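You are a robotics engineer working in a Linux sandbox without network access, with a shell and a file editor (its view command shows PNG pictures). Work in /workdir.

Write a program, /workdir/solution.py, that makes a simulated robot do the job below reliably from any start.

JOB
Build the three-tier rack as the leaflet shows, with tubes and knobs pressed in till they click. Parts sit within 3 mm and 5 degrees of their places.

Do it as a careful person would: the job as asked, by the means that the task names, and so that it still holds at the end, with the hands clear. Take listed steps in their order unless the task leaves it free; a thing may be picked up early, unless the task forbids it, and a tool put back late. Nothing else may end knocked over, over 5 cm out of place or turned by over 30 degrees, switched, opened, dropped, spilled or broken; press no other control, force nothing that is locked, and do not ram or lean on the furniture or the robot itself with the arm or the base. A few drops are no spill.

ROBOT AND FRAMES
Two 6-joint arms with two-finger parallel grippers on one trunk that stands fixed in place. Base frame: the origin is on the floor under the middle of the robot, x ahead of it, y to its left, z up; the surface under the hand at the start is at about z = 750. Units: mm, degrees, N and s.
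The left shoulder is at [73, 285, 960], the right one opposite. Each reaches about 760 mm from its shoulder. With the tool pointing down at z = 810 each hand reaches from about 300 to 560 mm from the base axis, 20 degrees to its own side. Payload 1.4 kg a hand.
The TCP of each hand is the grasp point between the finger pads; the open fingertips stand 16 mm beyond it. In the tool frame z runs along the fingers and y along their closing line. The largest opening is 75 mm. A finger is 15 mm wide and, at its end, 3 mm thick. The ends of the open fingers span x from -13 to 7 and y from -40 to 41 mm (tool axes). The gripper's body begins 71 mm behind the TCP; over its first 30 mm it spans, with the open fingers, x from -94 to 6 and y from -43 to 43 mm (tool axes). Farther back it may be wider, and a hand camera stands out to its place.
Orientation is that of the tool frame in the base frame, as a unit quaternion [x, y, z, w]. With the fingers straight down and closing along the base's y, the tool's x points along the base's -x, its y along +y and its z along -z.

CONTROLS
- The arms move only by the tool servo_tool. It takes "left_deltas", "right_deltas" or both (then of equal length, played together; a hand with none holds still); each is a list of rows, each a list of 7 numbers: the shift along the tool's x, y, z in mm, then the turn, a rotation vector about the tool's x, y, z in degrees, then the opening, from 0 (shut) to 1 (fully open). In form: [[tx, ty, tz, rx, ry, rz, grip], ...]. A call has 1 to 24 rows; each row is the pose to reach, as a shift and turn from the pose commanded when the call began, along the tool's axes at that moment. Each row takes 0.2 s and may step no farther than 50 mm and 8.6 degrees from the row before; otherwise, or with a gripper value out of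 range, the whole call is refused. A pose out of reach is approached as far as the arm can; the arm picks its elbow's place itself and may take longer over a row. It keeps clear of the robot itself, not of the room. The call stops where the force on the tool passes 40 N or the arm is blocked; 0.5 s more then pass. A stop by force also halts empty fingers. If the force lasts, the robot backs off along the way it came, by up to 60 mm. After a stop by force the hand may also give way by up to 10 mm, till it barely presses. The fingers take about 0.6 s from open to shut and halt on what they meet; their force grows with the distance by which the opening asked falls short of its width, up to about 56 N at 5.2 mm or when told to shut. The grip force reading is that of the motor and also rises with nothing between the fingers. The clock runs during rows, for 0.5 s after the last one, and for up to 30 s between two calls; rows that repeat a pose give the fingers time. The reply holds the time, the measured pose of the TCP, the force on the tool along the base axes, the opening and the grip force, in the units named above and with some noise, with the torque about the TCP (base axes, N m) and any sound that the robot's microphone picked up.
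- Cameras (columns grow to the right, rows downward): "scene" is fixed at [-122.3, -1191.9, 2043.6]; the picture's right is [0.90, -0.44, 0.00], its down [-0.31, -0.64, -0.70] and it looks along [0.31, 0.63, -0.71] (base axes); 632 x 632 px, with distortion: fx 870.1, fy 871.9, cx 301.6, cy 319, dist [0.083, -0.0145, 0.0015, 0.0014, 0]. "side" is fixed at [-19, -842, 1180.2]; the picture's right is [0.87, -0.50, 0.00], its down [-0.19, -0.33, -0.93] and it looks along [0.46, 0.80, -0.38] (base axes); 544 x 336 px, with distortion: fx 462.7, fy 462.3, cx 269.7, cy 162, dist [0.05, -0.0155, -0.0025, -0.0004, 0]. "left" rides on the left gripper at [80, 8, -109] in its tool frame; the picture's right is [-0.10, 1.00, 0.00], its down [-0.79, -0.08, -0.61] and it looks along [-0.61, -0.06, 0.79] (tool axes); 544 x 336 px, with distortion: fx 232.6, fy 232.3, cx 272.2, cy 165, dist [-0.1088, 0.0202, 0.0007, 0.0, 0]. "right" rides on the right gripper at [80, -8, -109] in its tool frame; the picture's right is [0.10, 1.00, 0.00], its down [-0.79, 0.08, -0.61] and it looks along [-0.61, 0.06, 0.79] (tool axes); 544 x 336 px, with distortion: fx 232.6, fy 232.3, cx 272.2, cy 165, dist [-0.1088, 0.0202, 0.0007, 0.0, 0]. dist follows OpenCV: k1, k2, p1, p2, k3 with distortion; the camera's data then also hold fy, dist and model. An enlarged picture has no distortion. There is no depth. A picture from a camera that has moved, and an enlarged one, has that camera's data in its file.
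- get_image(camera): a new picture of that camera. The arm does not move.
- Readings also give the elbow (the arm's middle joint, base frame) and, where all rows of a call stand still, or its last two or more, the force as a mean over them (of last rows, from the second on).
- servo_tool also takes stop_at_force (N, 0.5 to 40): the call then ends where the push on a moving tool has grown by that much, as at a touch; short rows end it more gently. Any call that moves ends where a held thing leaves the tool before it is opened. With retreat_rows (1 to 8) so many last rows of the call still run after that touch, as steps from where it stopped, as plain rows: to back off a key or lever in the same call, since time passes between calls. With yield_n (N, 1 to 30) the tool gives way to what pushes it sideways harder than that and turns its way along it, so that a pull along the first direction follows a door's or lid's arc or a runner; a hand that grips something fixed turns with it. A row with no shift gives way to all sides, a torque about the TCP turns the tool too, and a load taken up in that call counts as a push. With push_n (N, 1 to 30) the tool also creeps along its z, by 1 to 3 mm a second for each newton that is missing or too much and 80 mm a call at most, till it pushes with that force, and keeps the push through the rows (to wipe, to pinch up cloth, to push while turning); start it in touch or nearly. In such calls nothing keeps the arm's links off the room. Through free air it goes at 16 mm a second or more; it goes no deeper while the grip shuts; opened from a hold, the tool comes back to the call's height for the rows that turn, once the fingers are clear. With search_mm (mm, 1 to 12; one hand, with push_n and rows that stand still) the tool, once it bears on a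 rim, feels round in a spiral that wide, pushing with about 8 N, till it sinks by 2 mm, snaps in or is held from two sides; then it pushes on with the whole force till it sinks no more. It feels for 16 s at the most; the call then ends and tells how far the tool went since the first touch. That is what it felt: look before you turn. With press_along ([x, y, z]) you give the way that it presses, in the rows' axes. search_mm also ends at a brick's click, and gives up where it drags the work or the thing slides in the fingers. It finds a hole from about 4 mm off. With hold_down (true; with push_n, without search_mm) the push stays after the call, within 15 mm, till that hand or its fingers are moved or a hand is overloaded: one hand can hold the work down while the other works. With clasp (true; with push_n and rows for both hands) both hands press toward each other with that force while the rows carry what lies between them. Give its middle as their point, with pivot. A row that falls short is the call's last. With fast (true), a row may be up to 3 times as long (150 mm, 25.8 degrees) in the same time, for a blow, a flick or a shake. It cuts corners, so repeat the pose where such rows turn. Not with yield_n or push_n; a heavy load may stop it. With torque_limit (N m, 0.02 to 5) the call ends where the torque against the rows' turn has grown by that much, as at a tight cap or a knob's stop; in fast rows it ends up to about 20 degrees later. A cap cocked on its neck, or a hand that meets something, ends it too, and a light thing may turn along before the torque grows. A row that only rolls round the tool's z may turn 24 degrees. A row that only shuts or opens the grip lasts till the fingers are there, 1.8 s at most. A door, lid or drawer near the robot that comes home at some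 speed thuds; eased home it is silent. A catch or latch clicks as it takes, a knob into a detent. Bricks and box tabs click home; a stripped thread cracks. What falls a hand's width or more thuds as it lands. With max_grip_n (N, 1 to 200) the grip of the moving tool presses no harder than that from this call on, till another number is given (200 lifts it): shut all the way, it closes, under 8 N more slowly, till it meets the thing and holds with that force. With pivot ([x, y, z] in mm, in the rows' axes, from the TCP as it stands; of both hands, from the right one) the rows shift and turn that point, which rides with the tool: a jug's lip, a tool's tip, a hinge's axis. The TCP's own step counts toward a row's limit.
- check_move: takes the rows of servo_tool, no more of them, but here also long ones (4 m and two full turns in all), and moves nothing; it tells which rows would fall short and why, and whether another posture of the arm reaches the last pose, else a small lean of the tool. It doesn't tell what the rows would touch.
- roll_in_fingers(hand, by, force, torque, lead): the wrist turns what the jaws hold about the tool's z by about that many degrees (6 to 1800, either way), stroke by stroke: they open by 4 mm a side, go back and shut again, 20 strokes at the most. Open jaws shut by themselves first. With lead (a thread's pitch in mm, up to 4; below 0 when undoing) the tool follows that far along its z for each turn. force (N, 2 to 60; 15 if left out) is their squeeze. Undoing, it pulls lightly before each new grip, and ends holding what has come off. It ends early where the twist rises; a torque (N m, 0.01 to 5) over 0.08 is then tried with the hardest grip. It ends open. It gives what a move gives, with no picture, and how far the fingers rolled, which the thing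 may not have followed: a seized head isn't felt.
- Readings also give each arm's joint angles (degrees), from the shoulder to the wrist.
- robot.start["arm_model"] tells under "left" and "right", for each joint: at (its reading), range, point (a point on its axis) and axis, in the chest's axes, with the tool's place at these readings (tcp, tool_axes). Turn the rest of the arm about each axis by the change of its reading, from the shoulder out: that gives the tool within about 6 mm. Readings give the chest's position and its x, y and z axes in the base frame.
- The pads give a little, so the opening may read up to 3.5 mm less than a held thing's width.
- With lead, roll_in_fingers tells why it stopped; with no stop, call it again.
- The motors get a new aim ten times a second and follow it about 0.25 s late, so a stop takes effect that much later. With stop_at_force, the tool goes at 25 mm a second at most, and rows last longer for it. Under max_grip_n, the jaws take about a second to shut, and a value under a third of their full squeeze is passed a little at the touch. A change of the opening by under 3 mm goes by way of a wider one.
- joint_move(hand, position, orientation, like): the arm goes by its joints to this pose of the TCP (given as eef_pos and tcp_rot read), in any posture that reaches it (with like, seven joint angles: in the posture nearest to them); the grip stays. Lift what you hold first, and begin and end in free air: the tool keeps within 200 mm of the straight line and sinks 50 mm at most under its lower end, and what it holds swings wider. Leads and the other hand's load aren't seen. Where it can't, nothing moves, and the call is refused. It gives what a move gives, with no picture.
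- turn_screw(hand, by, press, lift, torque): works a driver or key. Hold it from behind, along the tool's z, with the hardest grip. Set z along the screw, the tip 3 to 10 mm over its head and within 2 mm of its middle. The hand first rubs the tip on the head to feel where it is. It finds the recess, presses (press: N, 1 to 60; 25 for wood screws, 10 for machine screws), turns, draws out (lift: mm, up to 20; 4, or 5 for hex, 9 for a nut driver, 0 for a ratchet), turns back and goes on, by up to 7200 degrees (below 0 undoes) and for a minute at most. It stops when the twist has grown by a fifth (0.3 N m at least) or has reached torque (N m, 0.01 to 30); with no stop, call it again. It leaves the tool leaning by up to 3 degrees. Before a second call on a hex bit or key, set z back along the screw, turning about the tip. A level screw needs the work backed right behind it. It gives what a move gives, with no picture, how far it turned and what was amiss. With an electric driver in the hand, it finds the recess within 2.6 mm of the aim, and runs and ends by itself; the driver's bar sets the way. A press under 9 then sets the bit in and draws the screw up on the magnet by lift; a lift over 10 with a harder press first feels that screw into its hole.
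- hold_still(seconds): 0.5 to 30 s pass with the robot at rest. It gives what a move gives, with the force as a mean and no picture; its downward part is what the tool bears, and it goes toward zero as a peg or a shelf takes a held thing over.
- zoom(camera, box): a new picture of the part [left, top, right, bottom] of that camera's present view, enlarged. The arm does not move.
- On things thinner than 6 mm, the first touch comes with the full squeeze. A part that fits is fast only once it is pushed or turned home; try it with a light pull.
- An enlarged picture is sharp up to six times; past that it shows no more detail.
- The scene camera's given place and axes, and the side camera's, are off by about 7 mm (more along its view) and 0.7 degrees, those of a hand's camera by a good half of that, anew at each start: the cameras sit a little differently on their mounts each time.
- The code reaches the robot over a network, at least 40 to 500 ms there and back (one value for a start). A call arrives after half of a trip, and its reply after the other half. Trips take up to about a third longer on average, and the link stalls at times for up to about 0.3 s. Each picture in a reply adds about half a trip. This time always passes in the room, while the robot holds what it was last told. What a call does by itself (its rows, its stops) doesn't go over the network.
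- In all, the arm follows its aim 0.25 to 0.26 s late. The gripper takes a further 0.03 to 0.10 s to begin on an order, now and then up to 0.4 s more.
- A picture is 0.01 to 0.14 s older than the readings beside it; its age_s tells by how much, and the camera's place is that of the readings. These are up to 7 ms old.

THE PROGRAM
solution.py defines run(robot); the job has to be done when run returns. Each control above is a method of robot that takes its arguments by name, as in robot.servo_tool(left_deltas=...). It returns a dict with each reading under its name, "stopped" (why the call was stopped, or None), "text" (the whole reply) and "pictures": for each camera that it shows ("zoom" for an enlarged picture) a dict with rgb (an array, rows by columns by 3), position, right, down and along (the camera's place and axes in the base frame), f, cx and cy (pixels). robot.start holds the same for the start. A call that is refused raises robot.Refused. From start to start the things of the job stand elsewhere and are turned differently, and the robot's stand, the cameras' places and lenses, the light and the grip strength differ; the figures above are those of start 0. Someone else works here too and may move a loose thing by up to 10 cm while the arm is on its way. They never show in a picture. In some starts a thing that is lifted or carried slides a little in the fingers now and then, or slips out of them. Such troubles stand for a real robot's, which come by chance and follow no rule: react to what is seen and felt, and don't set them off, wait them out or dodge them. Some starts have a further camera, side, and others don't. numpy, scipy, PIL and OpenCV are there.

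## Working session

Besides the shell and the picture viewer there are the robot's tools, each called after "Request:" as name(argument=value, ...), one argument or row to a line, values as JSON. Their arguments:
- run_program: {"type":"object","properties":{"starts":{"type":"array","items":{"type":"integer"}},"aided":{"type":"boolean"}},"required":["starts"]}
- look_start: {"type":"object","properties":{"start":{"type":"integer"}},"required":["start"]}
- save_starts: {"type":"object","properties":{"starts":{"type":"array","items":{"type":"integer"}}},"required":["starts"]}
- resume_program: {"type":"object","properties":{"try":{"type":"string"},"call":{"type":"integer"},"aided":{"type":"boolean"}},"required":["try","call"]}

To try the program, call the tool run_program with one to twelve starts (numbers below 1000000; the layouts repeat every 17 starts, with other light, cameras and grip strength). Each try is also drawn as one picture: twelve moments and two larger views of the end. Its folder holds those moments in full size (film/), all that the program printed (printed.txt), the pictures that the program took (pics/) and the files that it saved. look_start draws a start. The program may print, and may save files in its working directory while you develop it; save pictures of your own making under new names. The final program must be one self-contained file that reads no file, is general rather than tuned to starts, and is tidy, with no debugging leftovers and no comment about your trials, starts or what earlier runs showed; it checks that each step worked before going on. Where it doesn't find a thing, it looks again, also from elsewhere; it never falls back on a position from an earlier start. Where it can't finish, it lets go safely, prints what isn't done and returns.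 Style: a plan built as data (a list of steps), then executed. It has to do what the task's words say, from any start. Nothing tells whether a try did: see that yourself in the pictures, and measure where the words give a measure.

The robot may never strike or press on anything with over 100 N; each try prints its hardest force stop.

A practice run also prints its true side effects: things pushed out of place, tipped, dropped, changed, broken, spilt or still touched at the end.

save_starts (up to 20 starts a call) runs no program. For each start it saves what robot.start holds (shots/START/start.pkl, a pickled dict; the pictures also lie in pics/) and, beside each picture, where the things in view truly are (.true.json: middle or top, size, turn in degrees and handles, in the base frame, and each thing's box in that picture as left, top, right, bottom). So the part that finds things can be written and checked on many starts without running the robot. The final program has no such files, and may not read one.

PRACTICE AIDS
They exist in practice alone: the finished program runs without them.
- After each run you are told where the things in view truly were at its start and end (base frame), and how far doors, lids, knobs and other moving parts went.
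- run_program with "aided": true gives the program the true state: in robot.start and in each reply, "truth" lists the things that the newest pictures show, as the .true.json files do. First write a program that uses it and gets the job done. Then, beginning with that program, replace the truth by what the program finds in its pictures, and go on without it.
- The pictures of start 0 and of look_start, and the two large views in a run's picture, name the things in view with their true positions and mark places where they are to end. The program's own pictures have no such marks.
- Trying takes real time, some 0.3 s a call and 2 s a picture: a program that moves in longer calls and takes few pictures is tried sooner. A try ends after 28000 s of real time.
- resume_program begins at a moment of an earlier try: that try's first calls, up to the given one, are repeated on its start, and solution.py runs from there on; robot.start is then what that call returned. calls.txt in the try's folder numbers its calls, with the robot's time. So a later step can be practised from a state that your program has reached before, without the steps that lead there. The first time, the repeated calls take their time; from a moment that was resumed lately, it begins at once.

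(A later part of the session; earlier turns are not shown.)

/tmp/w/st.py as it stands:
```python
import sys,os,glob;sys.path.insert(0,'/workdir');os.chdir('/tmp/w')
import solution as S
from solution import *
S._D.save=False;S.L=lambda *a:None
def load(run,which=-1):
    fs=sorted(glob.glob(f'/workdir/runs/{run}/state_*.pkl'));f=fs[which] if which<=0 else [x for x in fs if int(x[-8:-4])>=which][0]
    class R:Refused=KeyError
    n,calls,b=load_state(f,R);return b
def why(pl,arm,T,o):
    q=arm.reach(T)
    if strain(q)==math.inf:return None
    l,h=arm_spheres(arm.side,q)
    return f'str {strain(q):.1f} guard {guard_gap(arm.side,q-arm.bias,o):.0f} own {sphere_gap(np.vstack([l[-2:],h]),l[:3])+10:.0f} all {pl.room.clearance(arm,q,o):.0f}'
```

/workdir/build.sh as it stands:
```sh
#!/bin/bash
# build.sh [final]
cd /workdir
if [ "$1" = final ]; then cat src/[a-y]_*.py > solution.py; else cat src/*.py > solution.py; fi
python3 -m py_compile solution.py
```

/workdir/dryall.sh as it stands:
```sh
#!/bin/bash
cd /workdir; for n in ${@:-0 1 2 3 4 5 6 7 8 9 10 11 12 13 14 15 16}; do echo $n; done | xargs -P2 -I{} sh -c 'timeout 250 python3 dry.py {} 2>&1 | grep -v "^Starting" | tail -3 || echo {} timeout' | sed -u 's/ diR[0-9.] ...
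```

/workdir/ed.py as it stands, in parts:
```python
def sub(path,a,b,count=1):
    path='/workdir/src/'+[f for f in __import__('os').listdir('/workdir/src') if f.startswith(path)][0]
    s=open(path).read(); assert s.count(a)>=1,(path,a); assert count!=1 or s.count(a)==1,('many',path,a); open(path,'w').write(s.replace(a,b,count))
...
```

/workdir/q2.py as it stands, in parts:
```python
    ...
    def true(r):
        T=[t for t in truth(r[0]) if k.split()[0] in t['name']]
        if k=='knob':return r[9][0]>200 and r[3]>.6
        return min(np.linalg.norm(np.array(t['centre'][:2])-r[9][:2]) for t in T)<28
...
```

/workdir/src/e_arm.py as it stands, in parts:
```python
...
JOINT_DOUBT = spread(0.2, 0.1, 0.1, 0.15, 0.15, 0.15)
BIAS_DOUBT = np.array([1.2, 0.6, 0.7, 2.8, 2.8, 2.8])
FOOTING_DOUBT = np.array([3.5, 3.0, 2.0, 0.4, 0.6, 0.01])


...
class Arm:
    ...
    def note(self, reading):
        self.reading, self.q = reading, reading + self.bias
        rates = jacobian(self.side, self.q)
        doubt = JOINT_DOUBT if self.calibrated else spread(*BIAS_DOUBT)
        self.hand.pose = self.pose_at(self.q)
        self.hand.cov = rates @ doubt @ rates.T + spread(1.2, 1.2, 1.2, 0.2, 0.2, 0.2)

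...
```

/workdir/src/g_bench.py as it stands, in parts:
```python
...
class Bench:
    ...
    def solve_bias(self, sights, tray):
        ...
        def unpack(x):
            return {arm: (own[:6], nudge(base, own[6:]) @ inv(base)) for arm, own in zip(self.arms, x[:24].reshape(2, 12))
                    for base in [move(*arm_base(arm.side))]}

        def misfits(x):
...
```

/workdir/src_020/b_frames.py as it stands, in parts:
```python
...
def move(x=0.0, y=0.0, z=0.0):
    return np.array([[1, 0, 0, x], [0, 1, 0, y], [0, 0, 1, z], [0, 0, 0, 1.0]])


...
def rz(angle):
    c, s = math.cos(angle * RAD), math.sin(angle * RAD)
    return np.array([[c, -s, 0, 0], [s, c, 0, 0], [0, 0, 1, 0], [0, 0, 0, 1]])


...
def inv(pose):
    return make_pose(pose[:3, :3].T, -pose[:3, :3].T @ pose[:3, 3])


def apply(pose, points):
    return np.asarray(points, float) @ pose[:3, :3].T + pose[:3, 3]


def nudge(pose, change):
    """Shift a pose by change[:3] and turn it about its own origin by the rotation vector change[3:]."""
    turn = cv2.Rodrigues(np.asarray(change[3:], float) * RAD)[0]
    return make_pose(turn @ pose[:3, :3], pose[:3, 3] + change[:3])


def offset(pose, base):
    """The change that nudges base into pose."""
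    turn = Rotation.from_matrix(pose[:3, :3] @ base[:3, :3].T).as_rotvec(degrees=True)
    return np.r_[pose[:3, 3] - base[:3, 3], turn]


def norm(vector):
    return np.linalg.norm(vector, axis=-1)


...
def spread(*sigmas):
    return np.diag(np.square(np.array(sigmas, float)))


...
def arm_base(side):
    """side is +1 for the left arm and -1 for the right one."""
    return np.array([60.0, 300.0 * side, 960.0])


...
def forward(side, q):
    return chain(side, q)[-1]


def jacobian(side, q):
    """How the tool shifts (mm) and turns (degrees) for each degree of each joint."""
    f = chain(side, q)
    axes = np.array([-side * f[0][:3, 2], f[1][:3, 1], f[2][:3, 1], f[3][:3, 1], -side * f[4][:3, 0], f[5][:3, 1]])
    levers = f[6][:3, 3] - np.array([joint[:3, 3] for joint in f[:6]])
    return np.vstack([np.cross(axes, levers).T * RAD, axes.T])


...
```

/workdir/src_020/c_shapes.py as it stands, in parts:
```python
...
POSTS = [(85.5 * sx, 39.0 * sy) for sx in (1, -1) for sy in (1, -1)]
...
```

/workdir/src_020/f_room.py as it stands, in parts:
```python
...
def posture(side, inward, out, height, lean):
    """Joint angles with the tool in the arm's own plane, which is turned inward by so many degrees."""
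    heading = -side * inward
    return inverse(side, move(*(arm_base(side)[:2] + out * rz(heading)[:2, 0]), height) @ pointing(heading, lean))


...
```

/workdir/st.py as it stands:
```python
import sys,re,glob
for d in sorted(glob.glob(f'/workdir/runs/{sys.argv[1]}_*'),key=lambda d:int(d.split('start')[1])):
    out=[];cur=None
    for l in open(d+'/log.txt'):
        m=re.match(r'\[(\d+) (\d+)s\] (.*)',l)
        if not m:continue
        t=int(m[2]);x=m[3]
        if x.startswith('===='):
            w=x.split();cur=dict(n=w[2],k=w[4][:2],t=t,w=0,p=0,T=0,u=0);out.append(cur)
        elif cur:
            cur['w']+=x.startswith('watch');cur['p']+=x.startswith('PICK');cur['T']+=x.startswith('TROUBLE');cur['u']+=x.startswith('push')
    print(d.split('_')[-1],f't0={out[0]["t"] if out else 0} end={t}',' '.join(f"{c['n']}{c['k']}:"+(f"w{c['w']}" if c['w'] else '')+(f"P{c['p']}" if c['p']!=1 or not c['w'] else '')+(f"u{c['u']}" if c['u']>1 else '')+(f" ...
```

```bash
cd /tmp/w && cat > cal4.py <<'E'
from st import *
import pickle,json
R=pickle.load(open('/workdir/sights.pkl','rb'))
np.set_printoptions(precision=1,suppress=True)
posts=[(*p,0) for p in POSTS]
def solve(sights,tp,BD,FD,couple):
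    doubt=np.r_[np.tile(np.r_[BD,FD],2),[100]*6]
    def unpack(x):
        out={}
        for side,own in zip((1,-1),x[:24].reshape(2,12)):
            base=move(*arm_base(side));sh=couple(side,own[:6])
            out[side]=(own[:6],move(*sh)@nudge(base,own[6:])@inv(base))
        return out
    def mis(x):
        pose,err,res=nudge(tp,x[24:]),unpack(x),[]
        for s,q,T in sights:
            w=err[s][1]@forward(s,q+err[s][0])@T;tw=pose if w[:3,0]@pose[:3,0]>0 else pose@rz(180)
            o=offset(w,tw);res.append(np.r_[o[:3],4*o[3:]])
        return np.array(res),apply(pose,posts)[:,2]-796
    def r(u):
        m,h=mis(u*doubt);m/=(1+(norm(m)[:,None]/3)**2)**.3
        return np.r_[m.ravel(),np.arctan(h/2)*8,u]
    s=least_squares(r,np.zeros(30),x_scale='jac',ftol=1e-4);x=s.x*doubt
    return x,nudge(tp,x[24:]),s.cost,norm(mis(x)[0])
def J(inw,out,z,cols):
    return lambda side,b:-jacobian(side,posture(side,inw,out,z,0))[:3,cols]@b[cols]
models={'old':(BIAS_DOUBT,FOOTING_DOUBT,lambda s,b:np.zeros(3)),
 'wrist':([.6,.5,.6,2.8,2.8,2.8],[2,2,2,.4,.5,.01],J(0,300,810,[3,4,5])),
 'wristtight':([.5,.4,.5,2.8,2.8,2.8],[1,1,1.5,.4,.4,.01],J(0,300,810,[3,4,5])),
 'all':([.6,.5,.6,2.8,2.8,2.8],[2,2,2,.4,.5,.01],J(0,300,900,[0,1,2,3,4,5])),
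 'wrist15':([.6,.5,.6,2.8,2.8,2.8],[2,2,2,.4,.5,.01],J(12,300,810,[3,4,5])),
}
import sys
for m in sys.argv[1:]:
    E=[];C=[];seen=set()
    for name,(sights,tp,mounts,nom) in R.items():
        n=int(name.split('start')[1])%17
        if n in seen:continue
        seen.add(n)
        t=[t for t in json.load(open(f'/workdir/shots/{n}/pics/000_scene.true.json'))['things'] if 'green' in t['name']][0]
        x,pose,c,mis=solve(sights,tp,*models[m]);E.append(pose[:2,3]-t['centre'][:2]);C.append(c)
    print(m,'cost',np.round(C).astype(int),np.sum(C).round(),'rms',np.sqrt((np.array(E)**2).mean(0)));print(np.array(E).T)
E
python3 cal4.py old wrist wristtight > a.txt & python3 cal4.py all wrist15 > b.txt; wait; cat a.txt b.txt
```

```text
old cost [ 40  17  17  17  16  17  24  31  12  15  15] 222.0 rms [ 6.9  5.7]
[[ -5.2   6.4   0.2  -0.    0.8   0.7  -2.9 -18.3  -4.5  -8.5  -4. ]
 [ -5.7   7.5   1.7  -2.3   1.    5.4  11.   -2.3  -8.3   5.1   3.4]]
wrist cost [ 38  18  16  16  16  15  22  30  13  15  16] 216.0 rms [ 0.7  1.6]
[[ 1.   0.2 -0.3 -0.2  0.8 -0.5 -0.2  0.6  1.7  0.7  0.2]
 [-1.8 -2.3 -2.2  1.1  0.5 -1.   1.5 -2.6  1.3  0.7 -0.6]]
wristtight cost [ 38  18  17  17  17  15  23  32  15  15  16] 223.0 rms [ 1.   1.7]
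[[ 1.5 -0.2  0.   0.2  1.3 -0.  -0.4  1.2  2.3  0.8  0.6]
 [-1.8 -2.6 -2.5  1.2  0.6 -1.1  1.2 -2.9  1.5  1.  -0.9]]
all cost [ 38  19  17  16  17  15  22  31  13  16  16] 220.0 rms [ 1.5  0.9]
[[ 2.5  0.7  0.2  1.3  1.6 -0.   1.5  1.1  1.6  2.2  1.5]
 [-0.5 -0.6 -0.9  1.2  0.2 -1.2  1.5 -1.3  0.4  0.1  0.2]]
wrist15 cost [ 38  18  16  16  16  15  22  35  14  15  16] 221.0 rms [ 0.6  1.5]
[[ 0.3  0.6  0.4  0.4  0.2  0.1  0.9  0.6  0.6  1.4 -0. ]
 [ 1.5 -3.4 -1.5  0.4 -0.5 -1.5  0.4 -0.8  2.5 -0.2 -0.5]]
```

```bash
cd /workdir && cat ed.py && python3 - <<'E'
from ed import *
sub('e_','''BIAS_DOUBT = np.array([1.2, 0.6, 0.7, 2.8, 2.8, 2.8])
FOOTING_DOUBT = np.array([3.5, 3.0, 2.0, 0.4, 0.6, 0.01])
''','''BIAS_DOUBT = np.array([0.6, 0.5, 0.6, 2.8, 2.8, 2.8])
FOOTING_DOUBT = np.array([2.0, 2.0, 2.0, 0.4, 0.5, 0.01])
SQUARE = np.array([0, 27, 112, 41, 90, 0.0])    # straight ahead, fingers down


def footing_rates(side):
    """The wrist's bias turns the tool but hardly shifts it in the square posture: the whole arm is shifted to make up for it."""
    return -jacobian(side, SQUARE)[:3] * [0, 0, 0, 1, 1, 1]
''')
sub('e_','''        rates = jacobian(self.side, self.q)
        doubt = JOINT_DOUBT if self.calibrated else spread(*BIAS_DOUBT)
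''','''        rates, doubt = jacobian(self.side, self.q), JOINT_DOUBT
        if not self.calibrated:
            rates[:3] += footing_rates(self.side)
            doubt = spread(*BIAS_DOUBT + 0.3)
''')
sub('g_','''            return {arm: (own[:6], nudge(base, own[6:]) @ inv(base)) for arm, own in zip(self.arms, x[:24].reshape(2, 12))
                    for base in [move(*arm_base(arm.side))]}
''','''            return {arm: (own[:6], move(*footing_rates(arm.side) @ own[:6]) @ nudge(base, own[6:]) @ inv(base))
                    for arm, own in zip(self.arms, x[:24].reshape(2, 12)) for base in [move(*arm_base(arm.side))]}
''')
E
./build.sh; cat dry.py | head -80; cat /tmp/w/c.py
```

```text
def sub(path,a,b,count=1):
    path='/workdir/src/'+[f for f in __import__('os').listdir('/workdir/src') if f.startswith(path)][0]
    s=open(path).read(); assert s.count(a)>=1,(path,a); assert count!=1 or s.count(a)==1,('many',path,a); open(path,'w').write(s.replace(a,b,count))
def between(path,a,b,new):
    """replace from the start of a up to (not including) b"""
    path='/workdir/src/'+[f for f in __import__('os').listdir('/workdir/src') if f.startswith(path)][0]
    s=open(path).read(); i=s.index(a); j=s.index(b,i+1) if b else len(s); open(path,'w').write(s[:i]+new+s[j:])
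"""dry.py LAYOUT... : kinematic dry run of the plan (no vision) on true layouts with random knobs"""
import sys,os,json,time;os.makedirs('/tmp/w',exist_ok=True);os.chdir('/tmp/w');sys.path.insert(0,'/workdir')
import solution as S
from solution import *
import pickle
S._D.save=False;S._D.stop=99;S._save=lambda *a:None;S.draw_map=lambda *a:None
V=os.environ.get('V');LOG=[]
def L(*a):
    t=' '.join(map(str,a));LOG.append(t)
    if V and (V=='2' or not t.startswith(('travel','grip','watch','push','picked'))):print(t[:200],flush=True)
S.L=L
ref=pickle.load(open('/workdir/dryref.pkl','rb'))
def make(n,seed):
    st=pickle.load(open(f'/workdir/shots/{n}/start.pkl','rb'))
    class R:start=st;Refused=KeyError
    b=Builder(R);T=json.load(open(f'/workdir/shots/{n}/pics/000_scene.true.json'))['things']
    sh=np.mean([t['centre'] for t in T if 'tube' in t['name']],0)[:2]-[532.5,-350]
    for t in T:
        k=[k for k in KINDS if k.name.split()[0] in t['name']];k=DIVIDER if 'divider' in t['name'] else k[0]
        z={TUBE:772,DIVIDER:758,CUP:750}.get(k,796);P=move(*t['centre'][:2],z)@rz(t['yaw'])
        if k is DIVIDER:P=move(*t['centre'][:2],z)@rz(90)
        if k is CUP:P=P@move(-4)
        b.parts.append(Part(k,P))
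    rng=np.random.default_rng(seed*100+n);b.note_stands()
    while b.missing(KNOB):
        p=rng.uniform((300,-450),(690,-60))
        if p[0]>630 and p[1]>-280:continue
        p+=sh
        if norm(b.room().cloud[:,:2]-p).min()>24:b.parts.append(Part(KNOB,move(*p,768)))
    b.space=cv2.warpAffine(ref,np.float32([[1,0,sh[0]/5],[0,1,sh[1]/5]]),ref.shape[::-1])
    b.floor=TABLE+55;b.block=np.r_[sh+[532.5,-350],772];b.furniture=furniture([sh+[532.5,-350]])
    for a in b.arms:a.calibrated=True;a.note(posture(a.side,*PARKED));a.aim=a.q;a.command=a.q
    return b
ROWS=[0]
def send(s,cs):
    cs=list(cs);ROWS[0]+=len(cs)+3;s.command=cs[-1]
    s.opening=s.grip if s.grip>0 else s.grasp.width-1
    if not getattr(s,'pushing',0):s.note(cs[-1])
Arm.send=send;Arm.command_for=lambda s,q:q
def push(s,f,p):s.heard=True
Arm.push=push
Bench.view=lambda s,a,p=None:ROWS.__setitem__(0,ROWS[0]+2)
def nosearch(*a,**k):raise SystemExit('SEARCH '+[l for l in LOG if l.startswith('TROUBLE')][-1]+f' {sys.argv[1]} step {S._D.n}')
Bench.search=nosearch
Bench.fit=lambda s,*a,**k:True
ov=S.viewpoint;NOVIEW=[]
def vp(*a):
    r=ov(*a)
    if r is None:NOVIEW.append(S._D.n)
    return r
S.viewpoint=vp
if __name__=='__main__':
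  for n in map(int,sys.argv[1:]):
    LOG.clear();NOVIEW.clear();ROWS[0]=0;t=time.time();b=make(n,int(os.environ.get('SEED',0)));S._D.n=-1;res='ok'
    try:
        b.site=choose_site(b,b.loose(GREEN)[0])
        for step in PLAN:b.perform(step)
        b.finish()
    except Trouble as e:res='FAIL'
    costs=[(l.split()[1][:2]+l.split(' cost ')[0].split()[-1][0].upper()+l.split(' cost ')[1].split()[0]+('*' if 'TABLE' in l else '')) for l in LOG if l.startswith('PICK')]
    print(n,res,'step',S._D.n,f'{time.time()-t:.0f}s sim {ROWS[0]*.2:.0f}s site',b.site[:2,3],f'{bearing(b.site[:3,0]):.0f}','noview',NOVIEW,' '.join(costs),set(l[8:] for l in LOG if l.startswith('TROUBLE')),flush=True)
from st import *
b=load('021_start19',760)
k=b.loose(KNOB)[0];print([s.corners.min(0) for s in b.furniture])
for az in (0,45,90):
  k.set_loose(move(626,23.5,750)@rz(az)@KNOB.falls[0].pose);pl=b.planner(k)
  for arm in b.arms:
    for g in lying_grasps(k.attitude()):
        a=why(pl,arm,k.world()@g.pose,g.opening)
        if a:print(az,arm.name,g.width,S._tool(k.world()@g.pose),a)
```

```bash
cd /workdir && time ./dryall.sh 2>&1 | cut -c1-330
```

```text
0 ok step 24 30s sim 806s site [340. -10.] 150 noview [] cuR2.7* cuR2.7* grL1.1* cuR4.4* piL1.4 crL2.0 diR0.6 knR3.0 knR3.6 knR2.5 knR2.9 cuR3.7 cuR2.5 set()
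1 ok step 24 45s sim 841s site [ 320.   80.] -30 noview [] cuR7.3* knL2.4* grL1.0* cuL4.2* diR0.7 tuL0.1 tuR0.4 tuR0.1 tuR1.8 piL0.8 crL1.2 diR5.6* knL4.1 knR3.9 knR3.5 knR2.7 cuL5.4 cuR4.4 set()
2 ok step 24 53s sim 826s site [ 320.   80.] -30 noview [] knL2.2* grL0.7* cuL5.6* cuL9.9* piL3.1 crL1.4 diR1.2 knL4.1 knR4.8 knR2.8 knR4.6 cuL5.2 cuR8.5 set()
3 ok step 24 45s sim 800s site [340. -10.] -45 noview [] knL2.2* grL0.9* cuL0.8* cuL5.1* piL1.8 crL2.2 diR0.4 knR2.8 knR2.8 knR2.1 knL5.0 cuR0.9 cuL4.9 set()
4 ok step 24 32s sim 799s site [350.  -0.] -45 noview [] cuL4.6* grL0.9* cuR2.3* cuR5.3* piL0.4 crL2.2 diR0.6 knR3.2 knR3.1 knR5.8 knR5.6 cuR1.2 cuR5.1 set()
5 ok step 24 27s sim 773s site [ 340.    0.] 135 noview [] grL0.7* cuL6.1* cuL5.7* piL1.5 crL1.6 diR0.5 knR3.2 knL3.5 knR3.5 knR4.9 cuR3.5 cuL4.9 set()
7 ok step 24 47s sim 800s site [ 340.   10.] -30 noview [] cuR2.5* grR1.6* cuR2.6* knL2.4* piL1.9 crL0.8 diR0.7 knR3.7 knR3.2 knR3.2 knL3.5 cuR2.6 cuR2.1 set()
6 ok step 24 53s sim 792s site [ 340.   40.] 150 noview [] knL2.2* knL2.2* grL0.8* cuL4.3* piL1.6 crL0.6 diR0.9 knR4.4 knL3.6 knR4.3 knL3.4 cuL6.0 cuR4.6 set()
9 ok step 24 33s sim 783s site [ 340.   40.] 135 noview [] cuL5.0* cuR1.2* grL0.8* piL1.8 crL0.5 diR1.1 knR3.5 knR4.7 knR4.2 knR6.0 cuR0.9 cuL4.9 set()
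8 ok step 24 41s sim 792s site [ 330.   10.] -30 noview [] cuL6.5* grL0.9* cuL9.3* piL1.8 crL2.0 diR5.5* knR3.5 knR3.1 knR3.0 knR3.9 cuL6.0 cuR6.8 set()
10 ok step 24 30s sim 805s site [340.  -0.] 135 noview [] cuL5.1* grL1.3* cuL5.5* cuL6.1* piL1.9 crL2.4 diR0.5 knR3.3 knR2.9 knL3.4 knR4.6 cuR3.3 cuL5.0 set()
11 ok step 24 27s sim 776s site [ 340.    0.] 135 noview [] cuL5.3* grL1.9* cuL1.3* piL1.8 crL2.2 diR0.5 knR2.9 knR2.8 knR2.9 knR5.4 cuR1.1 cuL4.9 set()
13 ok step 24 33s sim 800s site [340.  -0.] 135 noview [] cuL5.2* grL1.1* cuL5.5* cuL5.9* piL1.8 crL2.0 diR0.5 knL2.5 knR3.1 knR5.4 knR2.5 cuR3.5 cuL5.1 set()
12 ok step 24 54s sim 835s site [ 320.   80.] -30 noview [] knL2.3* grL0.8* diR0.7 tuL0.1 tuR0.4 tuR0.1 tuR1.8 piL1.5 crL1.2 diR5.6* knL2.6 knL2.4 knR4.0 knL3.5 cuL6.2 cuL38.6* cuL14.6* cuR5.3 set()
14 ok step 24 56s sim 804s site [320. -20.] 150 noview [] cuL5.0* knL2.3* grL0.9* cuR7.3* piL0.6 crL1.5 diR4.4 knR3.4 knR3.4 knR3.9 knL3.6 cuL3.7 cuR2.8 set()
15 ok step 24 85s sim 825s site [360.  -0.] 135 noview [] knL2.2* knL2.3* grL0.8* cuR1.7* knR2.6* piL0.4 crL1.9 diR0.7 knL3.3 knR4.3 knL4.8 knL3.3 cuR3.6 cuL7.5 set()
16 ok step 24 51s sim 798s site [ 360.    0.] -45 noview [] knL2.6* grL1.3* cuL2.0* cuL5.7* piL0.4 crL2.3 diR0.7 knL3.5 knR4.4 knL3.6 knR4.6 cuR2.1 cuL5.0 set()
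real	6m18.340s
user	12m25.584s
sys	0m2.214s
```

```bash
cd /workdir && grep -c footing_rates solution.py && cat dev.cfg && cp -r src src_022
```

```text
3
stop=99
```

Request:
run_program(
  starts=[18,19,21,23,25,28],
)

```text
start 18: the program ran to its end; ended at 1250 s after 874 calls; force stops 0; side effects: none; picture: runs/022_start18/film.png
truly, at the start (base frame, mm): green bottom tray middle [441.0, 100.0, 773.0], turned 14.0 degrees; pink middle tray middle [581.0, 456.0, 775.0], turned 174.0 degrees; cream top tray middle [326.0, 357.0, 777.0], turned -49.0 degrees; hanging cup middle [319.0, 601.0, 774.0], turned -78.0 degrees; hanging cup middle [232.0, 54.0, 774.0], turned 67.0 degrees; tray divider middle [295.0, -80.0, 781.0], turned -90.0 degrees; tray divider middle [295.0, -150.0, 781.0], turned -90.0 degrees; tray divider middle [295.0, -220.0, 781.0], turned -90.0 degrees; rack tube middle [510.0, -66.0, 808.0], turned 90.0 degrees; rack tube middle [510.0, -122.0, 808.0], turned 90.0 degrees; rack tube middle [510.0, -178.0, 808.0], turned 90.0 degrees; rack tube middle [510.0, -234.0, 808.0], turned 90.0 degrees; rack tube middle [455.0, -66.0, 808.0], turned 90.0 degrees; rack tube middle [455.0, -122.0, 808.0], turned 90.0 degrees; rack tube middle [455.0, -178.0, 808.0], turned 90.0 degrees; rack tube middle [455.0, -234.0, 808.0], turned 90.0 degrees
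truly, at the end (base frame, mm): green bottom tray middle [371.0, 81.0, 773.0], turned -31.0 degrees; pink middle tray middle [370.0, 81.0, 890.0], turned 149.0 degrees; cream top tray middle [370.0, 80.0, 1003.0], turned -31.0 degrees; hanging cup middle [449.0, 33.0, 1000.0], turned 149.0 degrees; hanging cup middle [291.0, 127.0, 1000.0], turned -31.0 degrees; tray divider middle [370.0, 81.0, 1011.0], turned -30.0 degrees; tray divider middle [371.0, 81.0, 785.0], turned -30.0 degrees; tray divider middle [370.0, 81.0, 898.0], turned -31.0 degrees; rack tube middle [317.0, 158.0, 833.0], turned 139.0 degrees; rack tube middle [278.0, 91.0, 833.0], turned 139.0 degrees; rack tube middle [317.0, 158.0, 946.0], turned 140.0 degrees; rack tube middle [277.0, 91.0, 946.0], turned 159.0 degrees; rack tube middle [465.0, 71.0, 833.0], turned 100.0 degrees; rack tube middle [425.0, 4.0, 833.0], turned 120.0 degrees; rack tube middle [464.0, 71.0, 946.0], turned 120.0 degrees; rack tube middle [424.0, 4.0, 946.0], turned 118.0 degrees
The rack is built.
step 24 calls 874 sim 1249s cpu 107s mem 252

start 19: the program ran to its end; ended at 1214 s after 932 calls; force stops 0; side effects: none; picture: runs/022_start19/film.png
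truly, at the start (base frame, mm): green bottom tray middle [492.0, 184.0, 773.0], turned -14.0 degrees; pink middle tray middle [625.0, 447.0, 775.0], turned -176.0 degrees; cream top tray middle [400.0, 415.0, 777.0], turned -90.0 degrees; hanging cup middle [296.0, 278.0, 779.0], turned 107.0 degrees; hanging cup middle [281.0, 546.0, 779.0], turned 2.0 degrees; tray divider middle [334.0, -86.0, 781.0], turned -88.0 degrees; tray divider middle [336.0, -156.0, 781.0], turned -88.0 degrees; tray divider middle [339.0, -226.0, 781.0], turned -88.0 degrees; rack tube middle [548.0, -64.0, 808.0], turned 92.0 degrees; rack tube middle [550.0, -120.0, 808.0], turned 92.0 degrees; rack tube middle [552.0, -175.0, 808.0], turned 92.0 degrees; rack tube middle [554.0, -231.0, 808.0], turned 92.0 degrees; rack tube middle [493.0, -66.0, 808.0], turned 92.0 degrees; rack tube middle [495.0, -122.0, 808.0], turned 92.0 degrees; rack tube middle [497.0, -178.0, 808.0], turned 92.0 degrees; rack tube middle [499.0, -234.0, 808.0], turned 92.0 degrees
truly, at the end (base frame, mm): green bottom tray middle [328.0, 83.0, 773.0], turned -31.0 degrees; pink middle tray middle [327.0, 82.0, 890.0], turned 149.0 degrees; cream top tray middle [327.0, 82.0, 1003.0], turned 149.0 degrees; hanging cup middle [406.0, 35.0, 1000.0], turned 149.0 degrees; hanging cup middle [248.0, 129.0, 1000.0], turned -31.0 degrees; tray divider middle [328.0, 83.0, 785.0], turned -31.0 degrees; tray divider middle [327.0, 83.0, 898.0], turned -31.0 degrees; tray divider middle [327.0, 83.0, 1011.0], turned -31.0 degrees; rack tube middle [381.0, 5.0, 833.0], turned 122.0 degrees; rack tube middle [234.0, 93.0, 833.0], turned -158.0 degrees; rack tube middle [274.0, 160.0, 946.0], turned 162.0 degrees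; rack tube middle [234.0, 93.0, 946.0], turned -178.0 degrees; rack tube middle [421.0, 72.0, 833.0], turned 122.0 degrees; rack tube middle [274.0, 160.0, 833.0], turned 162.0 degrees; rack tube middle [420.0, 72.0, 946.0], turned 122.0 degrees; rack tube middle [380.0, 5.0, 946.0], turned 143.0 degrees
Calibrating again: the green tray is not where it was
The rack is built.
step 24 calls 932 sim 1214s cpu 159s mem 273

start 21: the program ran to its end; ended at 1263 s after 876 calls; force stops 0; side effects: none; picture: runs/022_start21/film.png
truly, at the start (base frame, mm): green bottom tray middle [504.0, -7.0, 773.0], turned -71.0 degrees; pink middle tray middle [590.0, 317.0, 777.0], turned -6.0 degrees; cream top tray middle [400.0, 265.0, 777.0], turned -90.0 degrees; hanging cup middle [356.0, 41.0, 774.0], turned 42.0 degrees; hanging cup middle [248.0, 165.0, 780.0], turned 61.0 degrees; tray divider middle [345.0, -230.0, 781.0], turned -90.0 degrees; tray divider middle [345.0, -300.0, 781.0], turned -90.0 degrees; tray divider middle [345.0, -370.0, 781.0], turned -90.0 degrees; rack tube middle [560.0, -216.0, 808.0], turned 90.0 degrees; rack tube middle [560.0, -272.0, 808.0], turned 90.0 degrees; rack tube middle [560.0, -328.0, 808.0], turned 90.0 degrees; rack tube middle [560.0, -384.0, 808.0], turned 90.0 degrees; rack tube middle [505.0, -216.0, 808.0], turned 90.0 degrees; rack tube middle [505.0, -272.0, 808.0], turned 90.0 degrees; rack tube middle [505.0, -328.0, 808.0], turned 90.0 degrees; rack tube middle [505.0, -384.0, 808.0], turned 90.0 degrees
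truly, at the end (base frame, mm): green bottom tray middle [342.0, -7.0, 773.0], turned -45.0 degrees; pink middle tray middle [341.0, -7.0, 890.0], turned -45.0 degrees; cream top tray middle [341.0, -7.0, 1003.0], turned -45.0 degrees; hanging cup middle [406.0, -72.0, 1000.0], turned 135.0 degrees; hanging cup middle [276.0, 58.0, 1000.0], turned -45.0 degrees; tray divider middle [341.0, -7.0, 785.0], turned -45.0 degrees; tray divider middle [340.0, -7.0, 1011.0], turned -45.0 degrees; tray divider middle [342.0, -6.0, 898.0], turned -45.0 degrees; rack tube middle [430.0, -40.0, 833.0], turned 105.0 degrees; rack tube middle [375.0, -95.0, 833.0], turned 125.0 degrees; rack tube middle [429.0, -40.0, 946.0], turned 125.0 degrees; rack tube middle [374.0, -95.0, 946.0], turned 126.0 degrees; rack tube middle [309.0, 81.0, 833.0], turned 125.0 degrees; rack tube middle [254.0, 26.0, 833.0], turned 145.0 degrees; rack tube middle [309.0, 81.0, 946.0], turned 145.0 degrees; rack tube middle [253.0, 26.0, 946.0], turned 166.0 degrees
The rack is built.
step 24 calls 876 sim 1262s cpu 125s mem 258

start 23: the program ran to its end; ended at 1579 s after 1131 calls; force stops 0; side effects: rack knob1 is still touched; picture: runs/022_start23/film.png
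truly, at the start (base frame, mm): green bottom tray middle [483.0, 63.0, 773.0], turned 139.0 degrees; pink middle tray middle [547.0, 381.0, 777.0], turned -93.0 degrees; cream top tray middle [337.0, 318.0, 777.0], turned -19.0 degrees; hanging cup middle [392.0, 479.0, 782.0], turned -1.0 degrees; hanging cup middle [516.0, 218.0, 774.0], turned 131.0 degrees; tray divider middle [345.0, -130.0, 781.0], turned -90.0 degrees; tray divider middle [345.0, -200.0, 781.0], turned -90.0 degrees; tray divider middle [345.0, -270.0, 781.0], turned -90.0 degrees; rack tube middle [560.0, -116.0, 808.0], turned 90.0 degrees; rack tube middle [560.0, -172.0, 808.0], turned 90.0 degrees; rack tube middle [560.0, -228.0, 808.0], turned 90.0 degrees; rack tube middle [560.0, -284.0, 808.0], turned 90.0 degrees; rack tube middle [505.0, -116.0, 808.0], turned 90.0 degrees; rack tube middle [505.0, -172.0, 808.0], turned 90.0 degrees; rack tube middle [505.0, -228.0, 808.0], turned 90.0 degrees; rack tube middle [505.0, -284.0, 808.0], turned 90.0 degrees
truly, at the end (base frame, mm): green bottom tray middle [330.0, 30.0, 773.0], turned 150.0 degrees; pink middle tray middle [330.0, 30.0, 890.0], turned 150.0 degrees; cream top tray middle [329.0, 30.0, 1003.0], turned -30.0 degrees; hanging cup middle [392.0, 479.0, 782.0], turned -1.0 degrees; hanging cup middle [562.0, -26.0, 774.0], turned 121.0 degrees; tray divider middle [330.0, 30.0, 785.0], turned -30.0 degrees; tray divider middle [329.0, 31.0, 1011.0], turned -30.0 degrees; tray divider middle [329.0, 31.0, 898.0], turned -29.0 degrees; rack tube middle [385.0, -46.0, 833.0], turned 120.0 degrees; rack tube middle [237.0, 38.0, 833.0], turned 140.0 degrees; rack tube middle [274.0, 106.0, 946.0], turned 160.0 degrees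; rack tube middle [236.0, 39.0, 946.0], turned 160.0 degrees; rack tube middle [424.0, 22.0, 833.0], turned 120.0 degrees; rack tube middle [275.0, 106.0, 833.0], turned 140.0 degrees; rack tube middle [423.0, 22.0, 946.0], turned 140.0 degrees; rack tube middle [385.0, -46.0, 946.0], turned 120.0 degrees
Starting over: the divider is not between the fingers
Starting over: the knob is not between the fingers
Starting over: the knob is not between the fingers
Starting over: the knob is not where it was
Starting over: there is no way to take a knob to its place
Starting over: there is no way to take a knob to its place
Starting over: the knob is not where it was
Starting over: the right hand cannot reach that far
Giving up: the knob did not get to its place
Clearing the hands again: there is no place to put the knob down
Clearing the hands again: there is no place to put the knob down
Clearing the hands again: there is no place to put the knob down
Not in place: knob (tier 3), cup (tier 3), cup (tier 3)
step 21 calls 1131 sim 1579s cpu 350s mem 286

start 25: the program ran to its end; ended at 1144 s after 966 calls; force stops 0; side effects: none; picture: runs/022_start25/film.png
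truly, at the start (base frame, mm): green bottom tray middle [445.0, 33.0, 773.0], turned 0.0 degrees; pink middle tray middle [508.0, 288.0, 777.0], turned -93.0 degrees; cream top tray middle [368.0, 296.0, 777.0], turned -93.0 degrees; hanging cup middle [235.0, 164.0, 778.0], turned -78.0 degrees; hanging cup middle [292.0, 93.0, 774.0], turned 82.0 degrees; tray divider middle [288.0, -182.0, 781.0], turned -90.0 degrees; tray divider middle [288.0, -252.0, 781.0], turned -90.0 degrees; tray divider middle [288.0, -322.0, 781.0], turned -90.0 degrees; rack tube middle [503.0, -168.0, 808.0], turned 90.0 degrees; rack tube middle [503.0, -224.0, 808.0], turned 90.0 degrees; rack tube middle [503.0, -280.0, 808.0], turned 90.0 degrees; rack tube middle [503.0, -336.0, 808.0], turned 90.0 degrees; rack tube middle [448.0, -168.0, 808.0], turned 90.0 degrees; rack tube middle [448.0, -224.0, 808.0], turned 90.0 degrees; rack tube middle [448.0, -280.0, 808.0], turned 90.0 degrees; rack tube middle [448.0, -336.0, 808.0], turned 90.0 degrees
truly, at the end (base frame, mm): green bottom tray middle [326.0, 3.0, 773.0], turned -26.0 degrees; pink middle tray middle [325.0, 3.0, 890.0], turned 154.0 degrees; cream top tray middle [325.0, 4.0, 1003.0], turned 154.0 degrees; hanging cup middle [407.0, -37.0, 1000.0], turned 154.0 degrees; hanging cup middle [242.0, 45.0, 1000.0], turned -26.0 degrees; tray divider middle [325.0, 4.0, 785.0], turned -26.0 degrees; tray divider middle [325.0, 3.0, 898.0], turned -26.0 degrees; tray divider middle [324.0, 3.0, 1011.0], turned -26.0 degrees; rack tube middle [266.0, 76.0, 833.0], turned 130.0 degrees; rack tube middle [232.0, 7.0, 833.0], turned 142.0 degrees; rack tube middle [266.0, 76.0, 946.0], turned 144.0 degrees; rack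 tube middle [231.0, 6.0, 946.0], turned 144.0 degrees; rack tube middle [419.0, 0.0, 833.0], turned 103.0 degrees; rack tube middle [385.0, -70.0, 833.0], turned 103.0 degrees; rack tube middle [419.0, 1.0, 946.0], turned 123.0 degrees; rack tube middle [385.0, -69.0, 946.0], turned 124.0 degrees
Starting over: the green tray slipped out of the fingers
Starting over: something holds the right hand back
The rack is built.
step 24 calls 966 sim 1144s cpu 114s mem 254

start 28: the program ran to its end; ended at 1112 s after 897 calls; force stops 0; side effects: none; picture: runs/022_start28/film.png
truly, at the start (base frame, mm): green bottom tray middle [419.0, -27.0, 773.0], turned -139.0 degrees; pink middle tray middle [530.0, 255.0, 777.0], turned -91.0 degrees; cream top tray middle [390.0, 257.0, 777.0], turned -91.0 degrees; hanging cup middle [397.0, 420.0, 774.0], turned -174.0 degrees; hanging cup middle [260.0, 57.0, 774.0], turned -105.0 degrees; tray divider middle [345.0, -230.0, 781.0], turned -90.0 degrees; tray divider middle [345.0, -300.0, 781.0], turned -90.0 degrees; tray divider middle [345.0, -370.0, 781.0], turned -90.0 degrees; rack tube middle [560.0, -216.0, 808.0], turned 90.0 degrees; rack tube middle [560.0, -272.0, 808.0], turned 90.0 degrees; rack tube middle [560.0, -328.0, 808.0], turned 90.0 degrees; rack tube middle [560.0, -384.0, 808.0], turned 90.0 degrees; rack tube middle [505.0, -216.0, 808.0], turned 90.0 degrees; rack tube middle [505.0, -272.0, 808.0], turned 90.0 degrees; rack tube middle [505.0, -328.0, 808.0], turned 90.0 degrees; rack tube middle [505.0, -384.0, 808.0], turned 90.0 degrees
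truly, at the end (base frame, mm): green bottom tray middle [341.0, -5.0, 773.0], turned 135.0 degrees; pink middle tray middle [340.0, -5.0, 890.0], turned -45.0 degrees; cream top tray middle [340.0, -5.0, 1003.0], turned -45.0 degrees; hanging cup middle [406.0, -70.0, 1000.0], turned 135.0 degrees; hanging cup middle [275.0, 60.0, 1000.0], turned -45.0 degrees; tray divider middle [340.0, -6.0, 1011.0], turned -45.0 degrees; tray divider middle [341.0, -5.0, 785.0], turned -45.0 degrees; tray divider middle [340.0, -5.0, 898.0], turned -45.0 degrees; rack tube middle [429.0, -38.0, 833.0], turned 105.0 degrees; rack tube middle [373.0, -93.0, 833.0], turned 124.0 degrees; rack tube middle [428.0, -38.0, 946.0], turned 125.0 degrees; rack tube middle [373.0, -94.0, 946.0], turned 146.0 degrees; rack tube middle [308.0, 83.0, 833.0], turned 124.0 degrees; rack tube middle [253.0, 28.0, 833.0], turned 164.0 degrees; rack tube middle [307.0, 83.0, 946.0], turned 145.0 degrees; rack tube middle [252.0, 27.0, 946.0], turned -175.0 degrees
Starting over: the divider and its seat are not both to be seen
Starting over: the divider and its seat are not both to be seen
Starting over: the divider and its seat are not both to be seen
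The rack is built.
step 24 calls 897 sim 1112s cpu 113s mem 268
```

```bash
cd /workdir; grep -n -E "TROUBLE|PICK|STEP|^\[[0-9]+ [0-9]+s\] part knob|missing" runs/022_start23/log.txt | sed -n '/STEP 18/,$p' | cut -c1-210; grep -E "part knob|missing|site" runs/022_start23/log.txt | cut -c1-150
```

```text
764:[747 1011s] ======== STEP 18 fill_seat knob 2
765:[747 1011s] PICK knob at [ 563.3  120.9  767.4] left cost 2.9 pick [ 559.2  122.4  785.2] hd -20 lean 32 place [  420.3    24.7  1041.6] hd -30 lean 31 seat
789:[782 1060s] ======== STEP 19 fill_seat knob 2
790:[782 1060s] PICK knob at [ 394.7 -361.3  766.6] right cost 3.4 pick [ 390.6 -359.7  784.4] hd -20 lean 32 place [  272.5   104.8  1041.6] hd 50 lean 31 seat
812:[815 1110s] ======== STEP 20 fill_seat knob 2
813:[815 1110s] PICK knob at [ 416.3 -155.8  773.2] right cost 4.8 pick [ 412.6 -155.9  791.4] hd -0 lean 27 place [ 383.6  -47.9 1041.5] hd 30 lean 26 seat
836:[848 1152s] ======== STEP 21 fill_seat knob 2
837:[848 1152s] PICK knob at [602.  -90.9 768.1] right cost 7.6 pick [596.7 -92.8 774.8] hd 19 lean 31 place [ 352.5 -344.   774.9] hd 22 lean 27 TABLE
852:[851 1163s] PICK knob at [613.9 -86.  758.3] right cost 8.6 pick [607.7 -88.5 765. ] hd 22 lean 38 place [ 351.8 -346.9  775.6] hd -47 lean 23 TABLE
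867:[858 1179s] TROUBLE Trouble('the knob is not between the fingers') fill_seat|carry_out|pick
868:[860 1183s] PICK knob at [623.3 -93.2 764.3] right cost 9.2 pick [616.7 -95.5 771.2] hd 19 lean 38 place [ 352.5 -343.6  775.9] hd 29 lean 24 TABLE
877:[863 1190s] PICK knob at [610.3 -89.2 762.6] right cost 9.3 pick [604.6 -91.8 769.9] hd 24 lean 31 place [ 351.2 -348.4  775.4] hd -71 lean 31 TABLE
899:[883 1226s] PICK knob at [ 349.8 -349.4  768.4] right cost 2.4 pick [ 346.7 -348.3  786.6] hd -20 lean 25 place [  233.5    36.7  1042.2] hd 50 lean 26 seat
920:[891 1232s] PICK knob at [ 358.7 -349.8  758.5] right cost 35.6 pick [ 352.3 -348.3  768.2] hd -14 lean 21 place [ 388.5 -360.   768.9] hd -0 lean 21 TABLE
935:[901 1252s] TROUBLE Trouble('the knob is not between the fingers') fill_seat|carry_out|pick
936:[903 1256s] PICK knob at [ 351.4 -348.3  762.3] right cost 30.5 pick [ 343.  -347.5  771.9] hd -5 lean 31 place [  227.5    39.7  1033.9] hd 178 lean 50 seat
954:[908 1262s] PICK knob at [ 359.  -349.1  760.4] right cost 37.3 pick [ 350.7 -349.1  768.9] hd 0 lean 31 place [ 446.7 -360.   768.8] hd -0 lean 31 TABLE
996:[930 1297s] PICK knob at [ 452.7 -359.8  759.6] right cost 8.4 pick [ 443.1 -359.6  768.8] hd -1 lean 38 place [ 351.2 -352.2  777.6] hd -81 lean 42 TABLE
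1020:[938 1306s] TROUBLE Trouble('the knob is not where it was') fill_seat|carry_out|pick|locate
1033:[949 1326s] TROUBLE Trouble('there is no way to take a knob to its place') fill_seat|choose
1100:[992 1376s] PICK knob at [ 447.8 -361.1  757.2] right cost 9.6 pick [ 442.8 -359.2  765.2] hd -21 lean 21 place [ 394.5 -365.1  774.7] hd -95 lean 45 TABLE
1105:[995 1391s] PICK knob at [ 452.  -364.3  758.9] right cost 10.1 pick [ 441.1 -360.9  767.5] hd -17 lean 45 place [ 352.1 -352.3  778.6] hd -74 lean 40 TABLE
1126:[1003 1398s] PICK knob at [ 448.1 -360.6  764.6] right cost 36.5 pick [ 446.3 -364.   767.8] hd 62 lean 31 place [ 616.2 -225.   768.8] hd -0 lean 31 TABLE
1138:[1031 1445s] TROUBLE Trouble('there is no way to take a knob to its place') fill_seat|choose
1199:[1070 1490s] PICK knob at [ 628.9 -225.1  753.4] right cost 37.6 pick [ 620.8 -226.4  761.8] hd 9 lean 31 place [ 611.7 -225.   768.8] hd -0 lean 31 TABLE
1215:[1077 1500s] TROUBLE Trouble('the knob is not where it was') fill_seat|carry_out|pick|locate
1271:[1117 1552s] PICK knob at [ 628.3 -223.4  753.9] right cost 38.9 pick [ 620.1 -224.7  762.3] hd 10 lean 31 place [ 611.7 -165.   768.8] hd -0 lean 31 TABLE
1309:[1129 1574s] TROUBLE Trouble('the right hand cannot reach that far') fill_seat|carry_out|set_down|joints
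[171 191s] part knob [ 416.3 -155.8  773.2] yaw 0.1 tilt 0.6 bottom 757.7
[171 191s] part knob [ 471.3 -322.6  768. ] yaw 0.0 tilt 0.2 bottom 752.5
[171 191s] part knob [435.5 -79.8 770.3] yaw -0.0 tilt 0.3 bottom 754.7
[171 191s] part knob [602.  -90.9 768.1] yaw -164.1 tilt 57.9 bottom 755.7
[171 191s] missing {}
[171 191s] site [ 330.   30.  796.] 150.0
[171 191s] ======== STEP 0 clear_site cup 2
[171 191s] ======== STEP 1 clear_site knob 2
```

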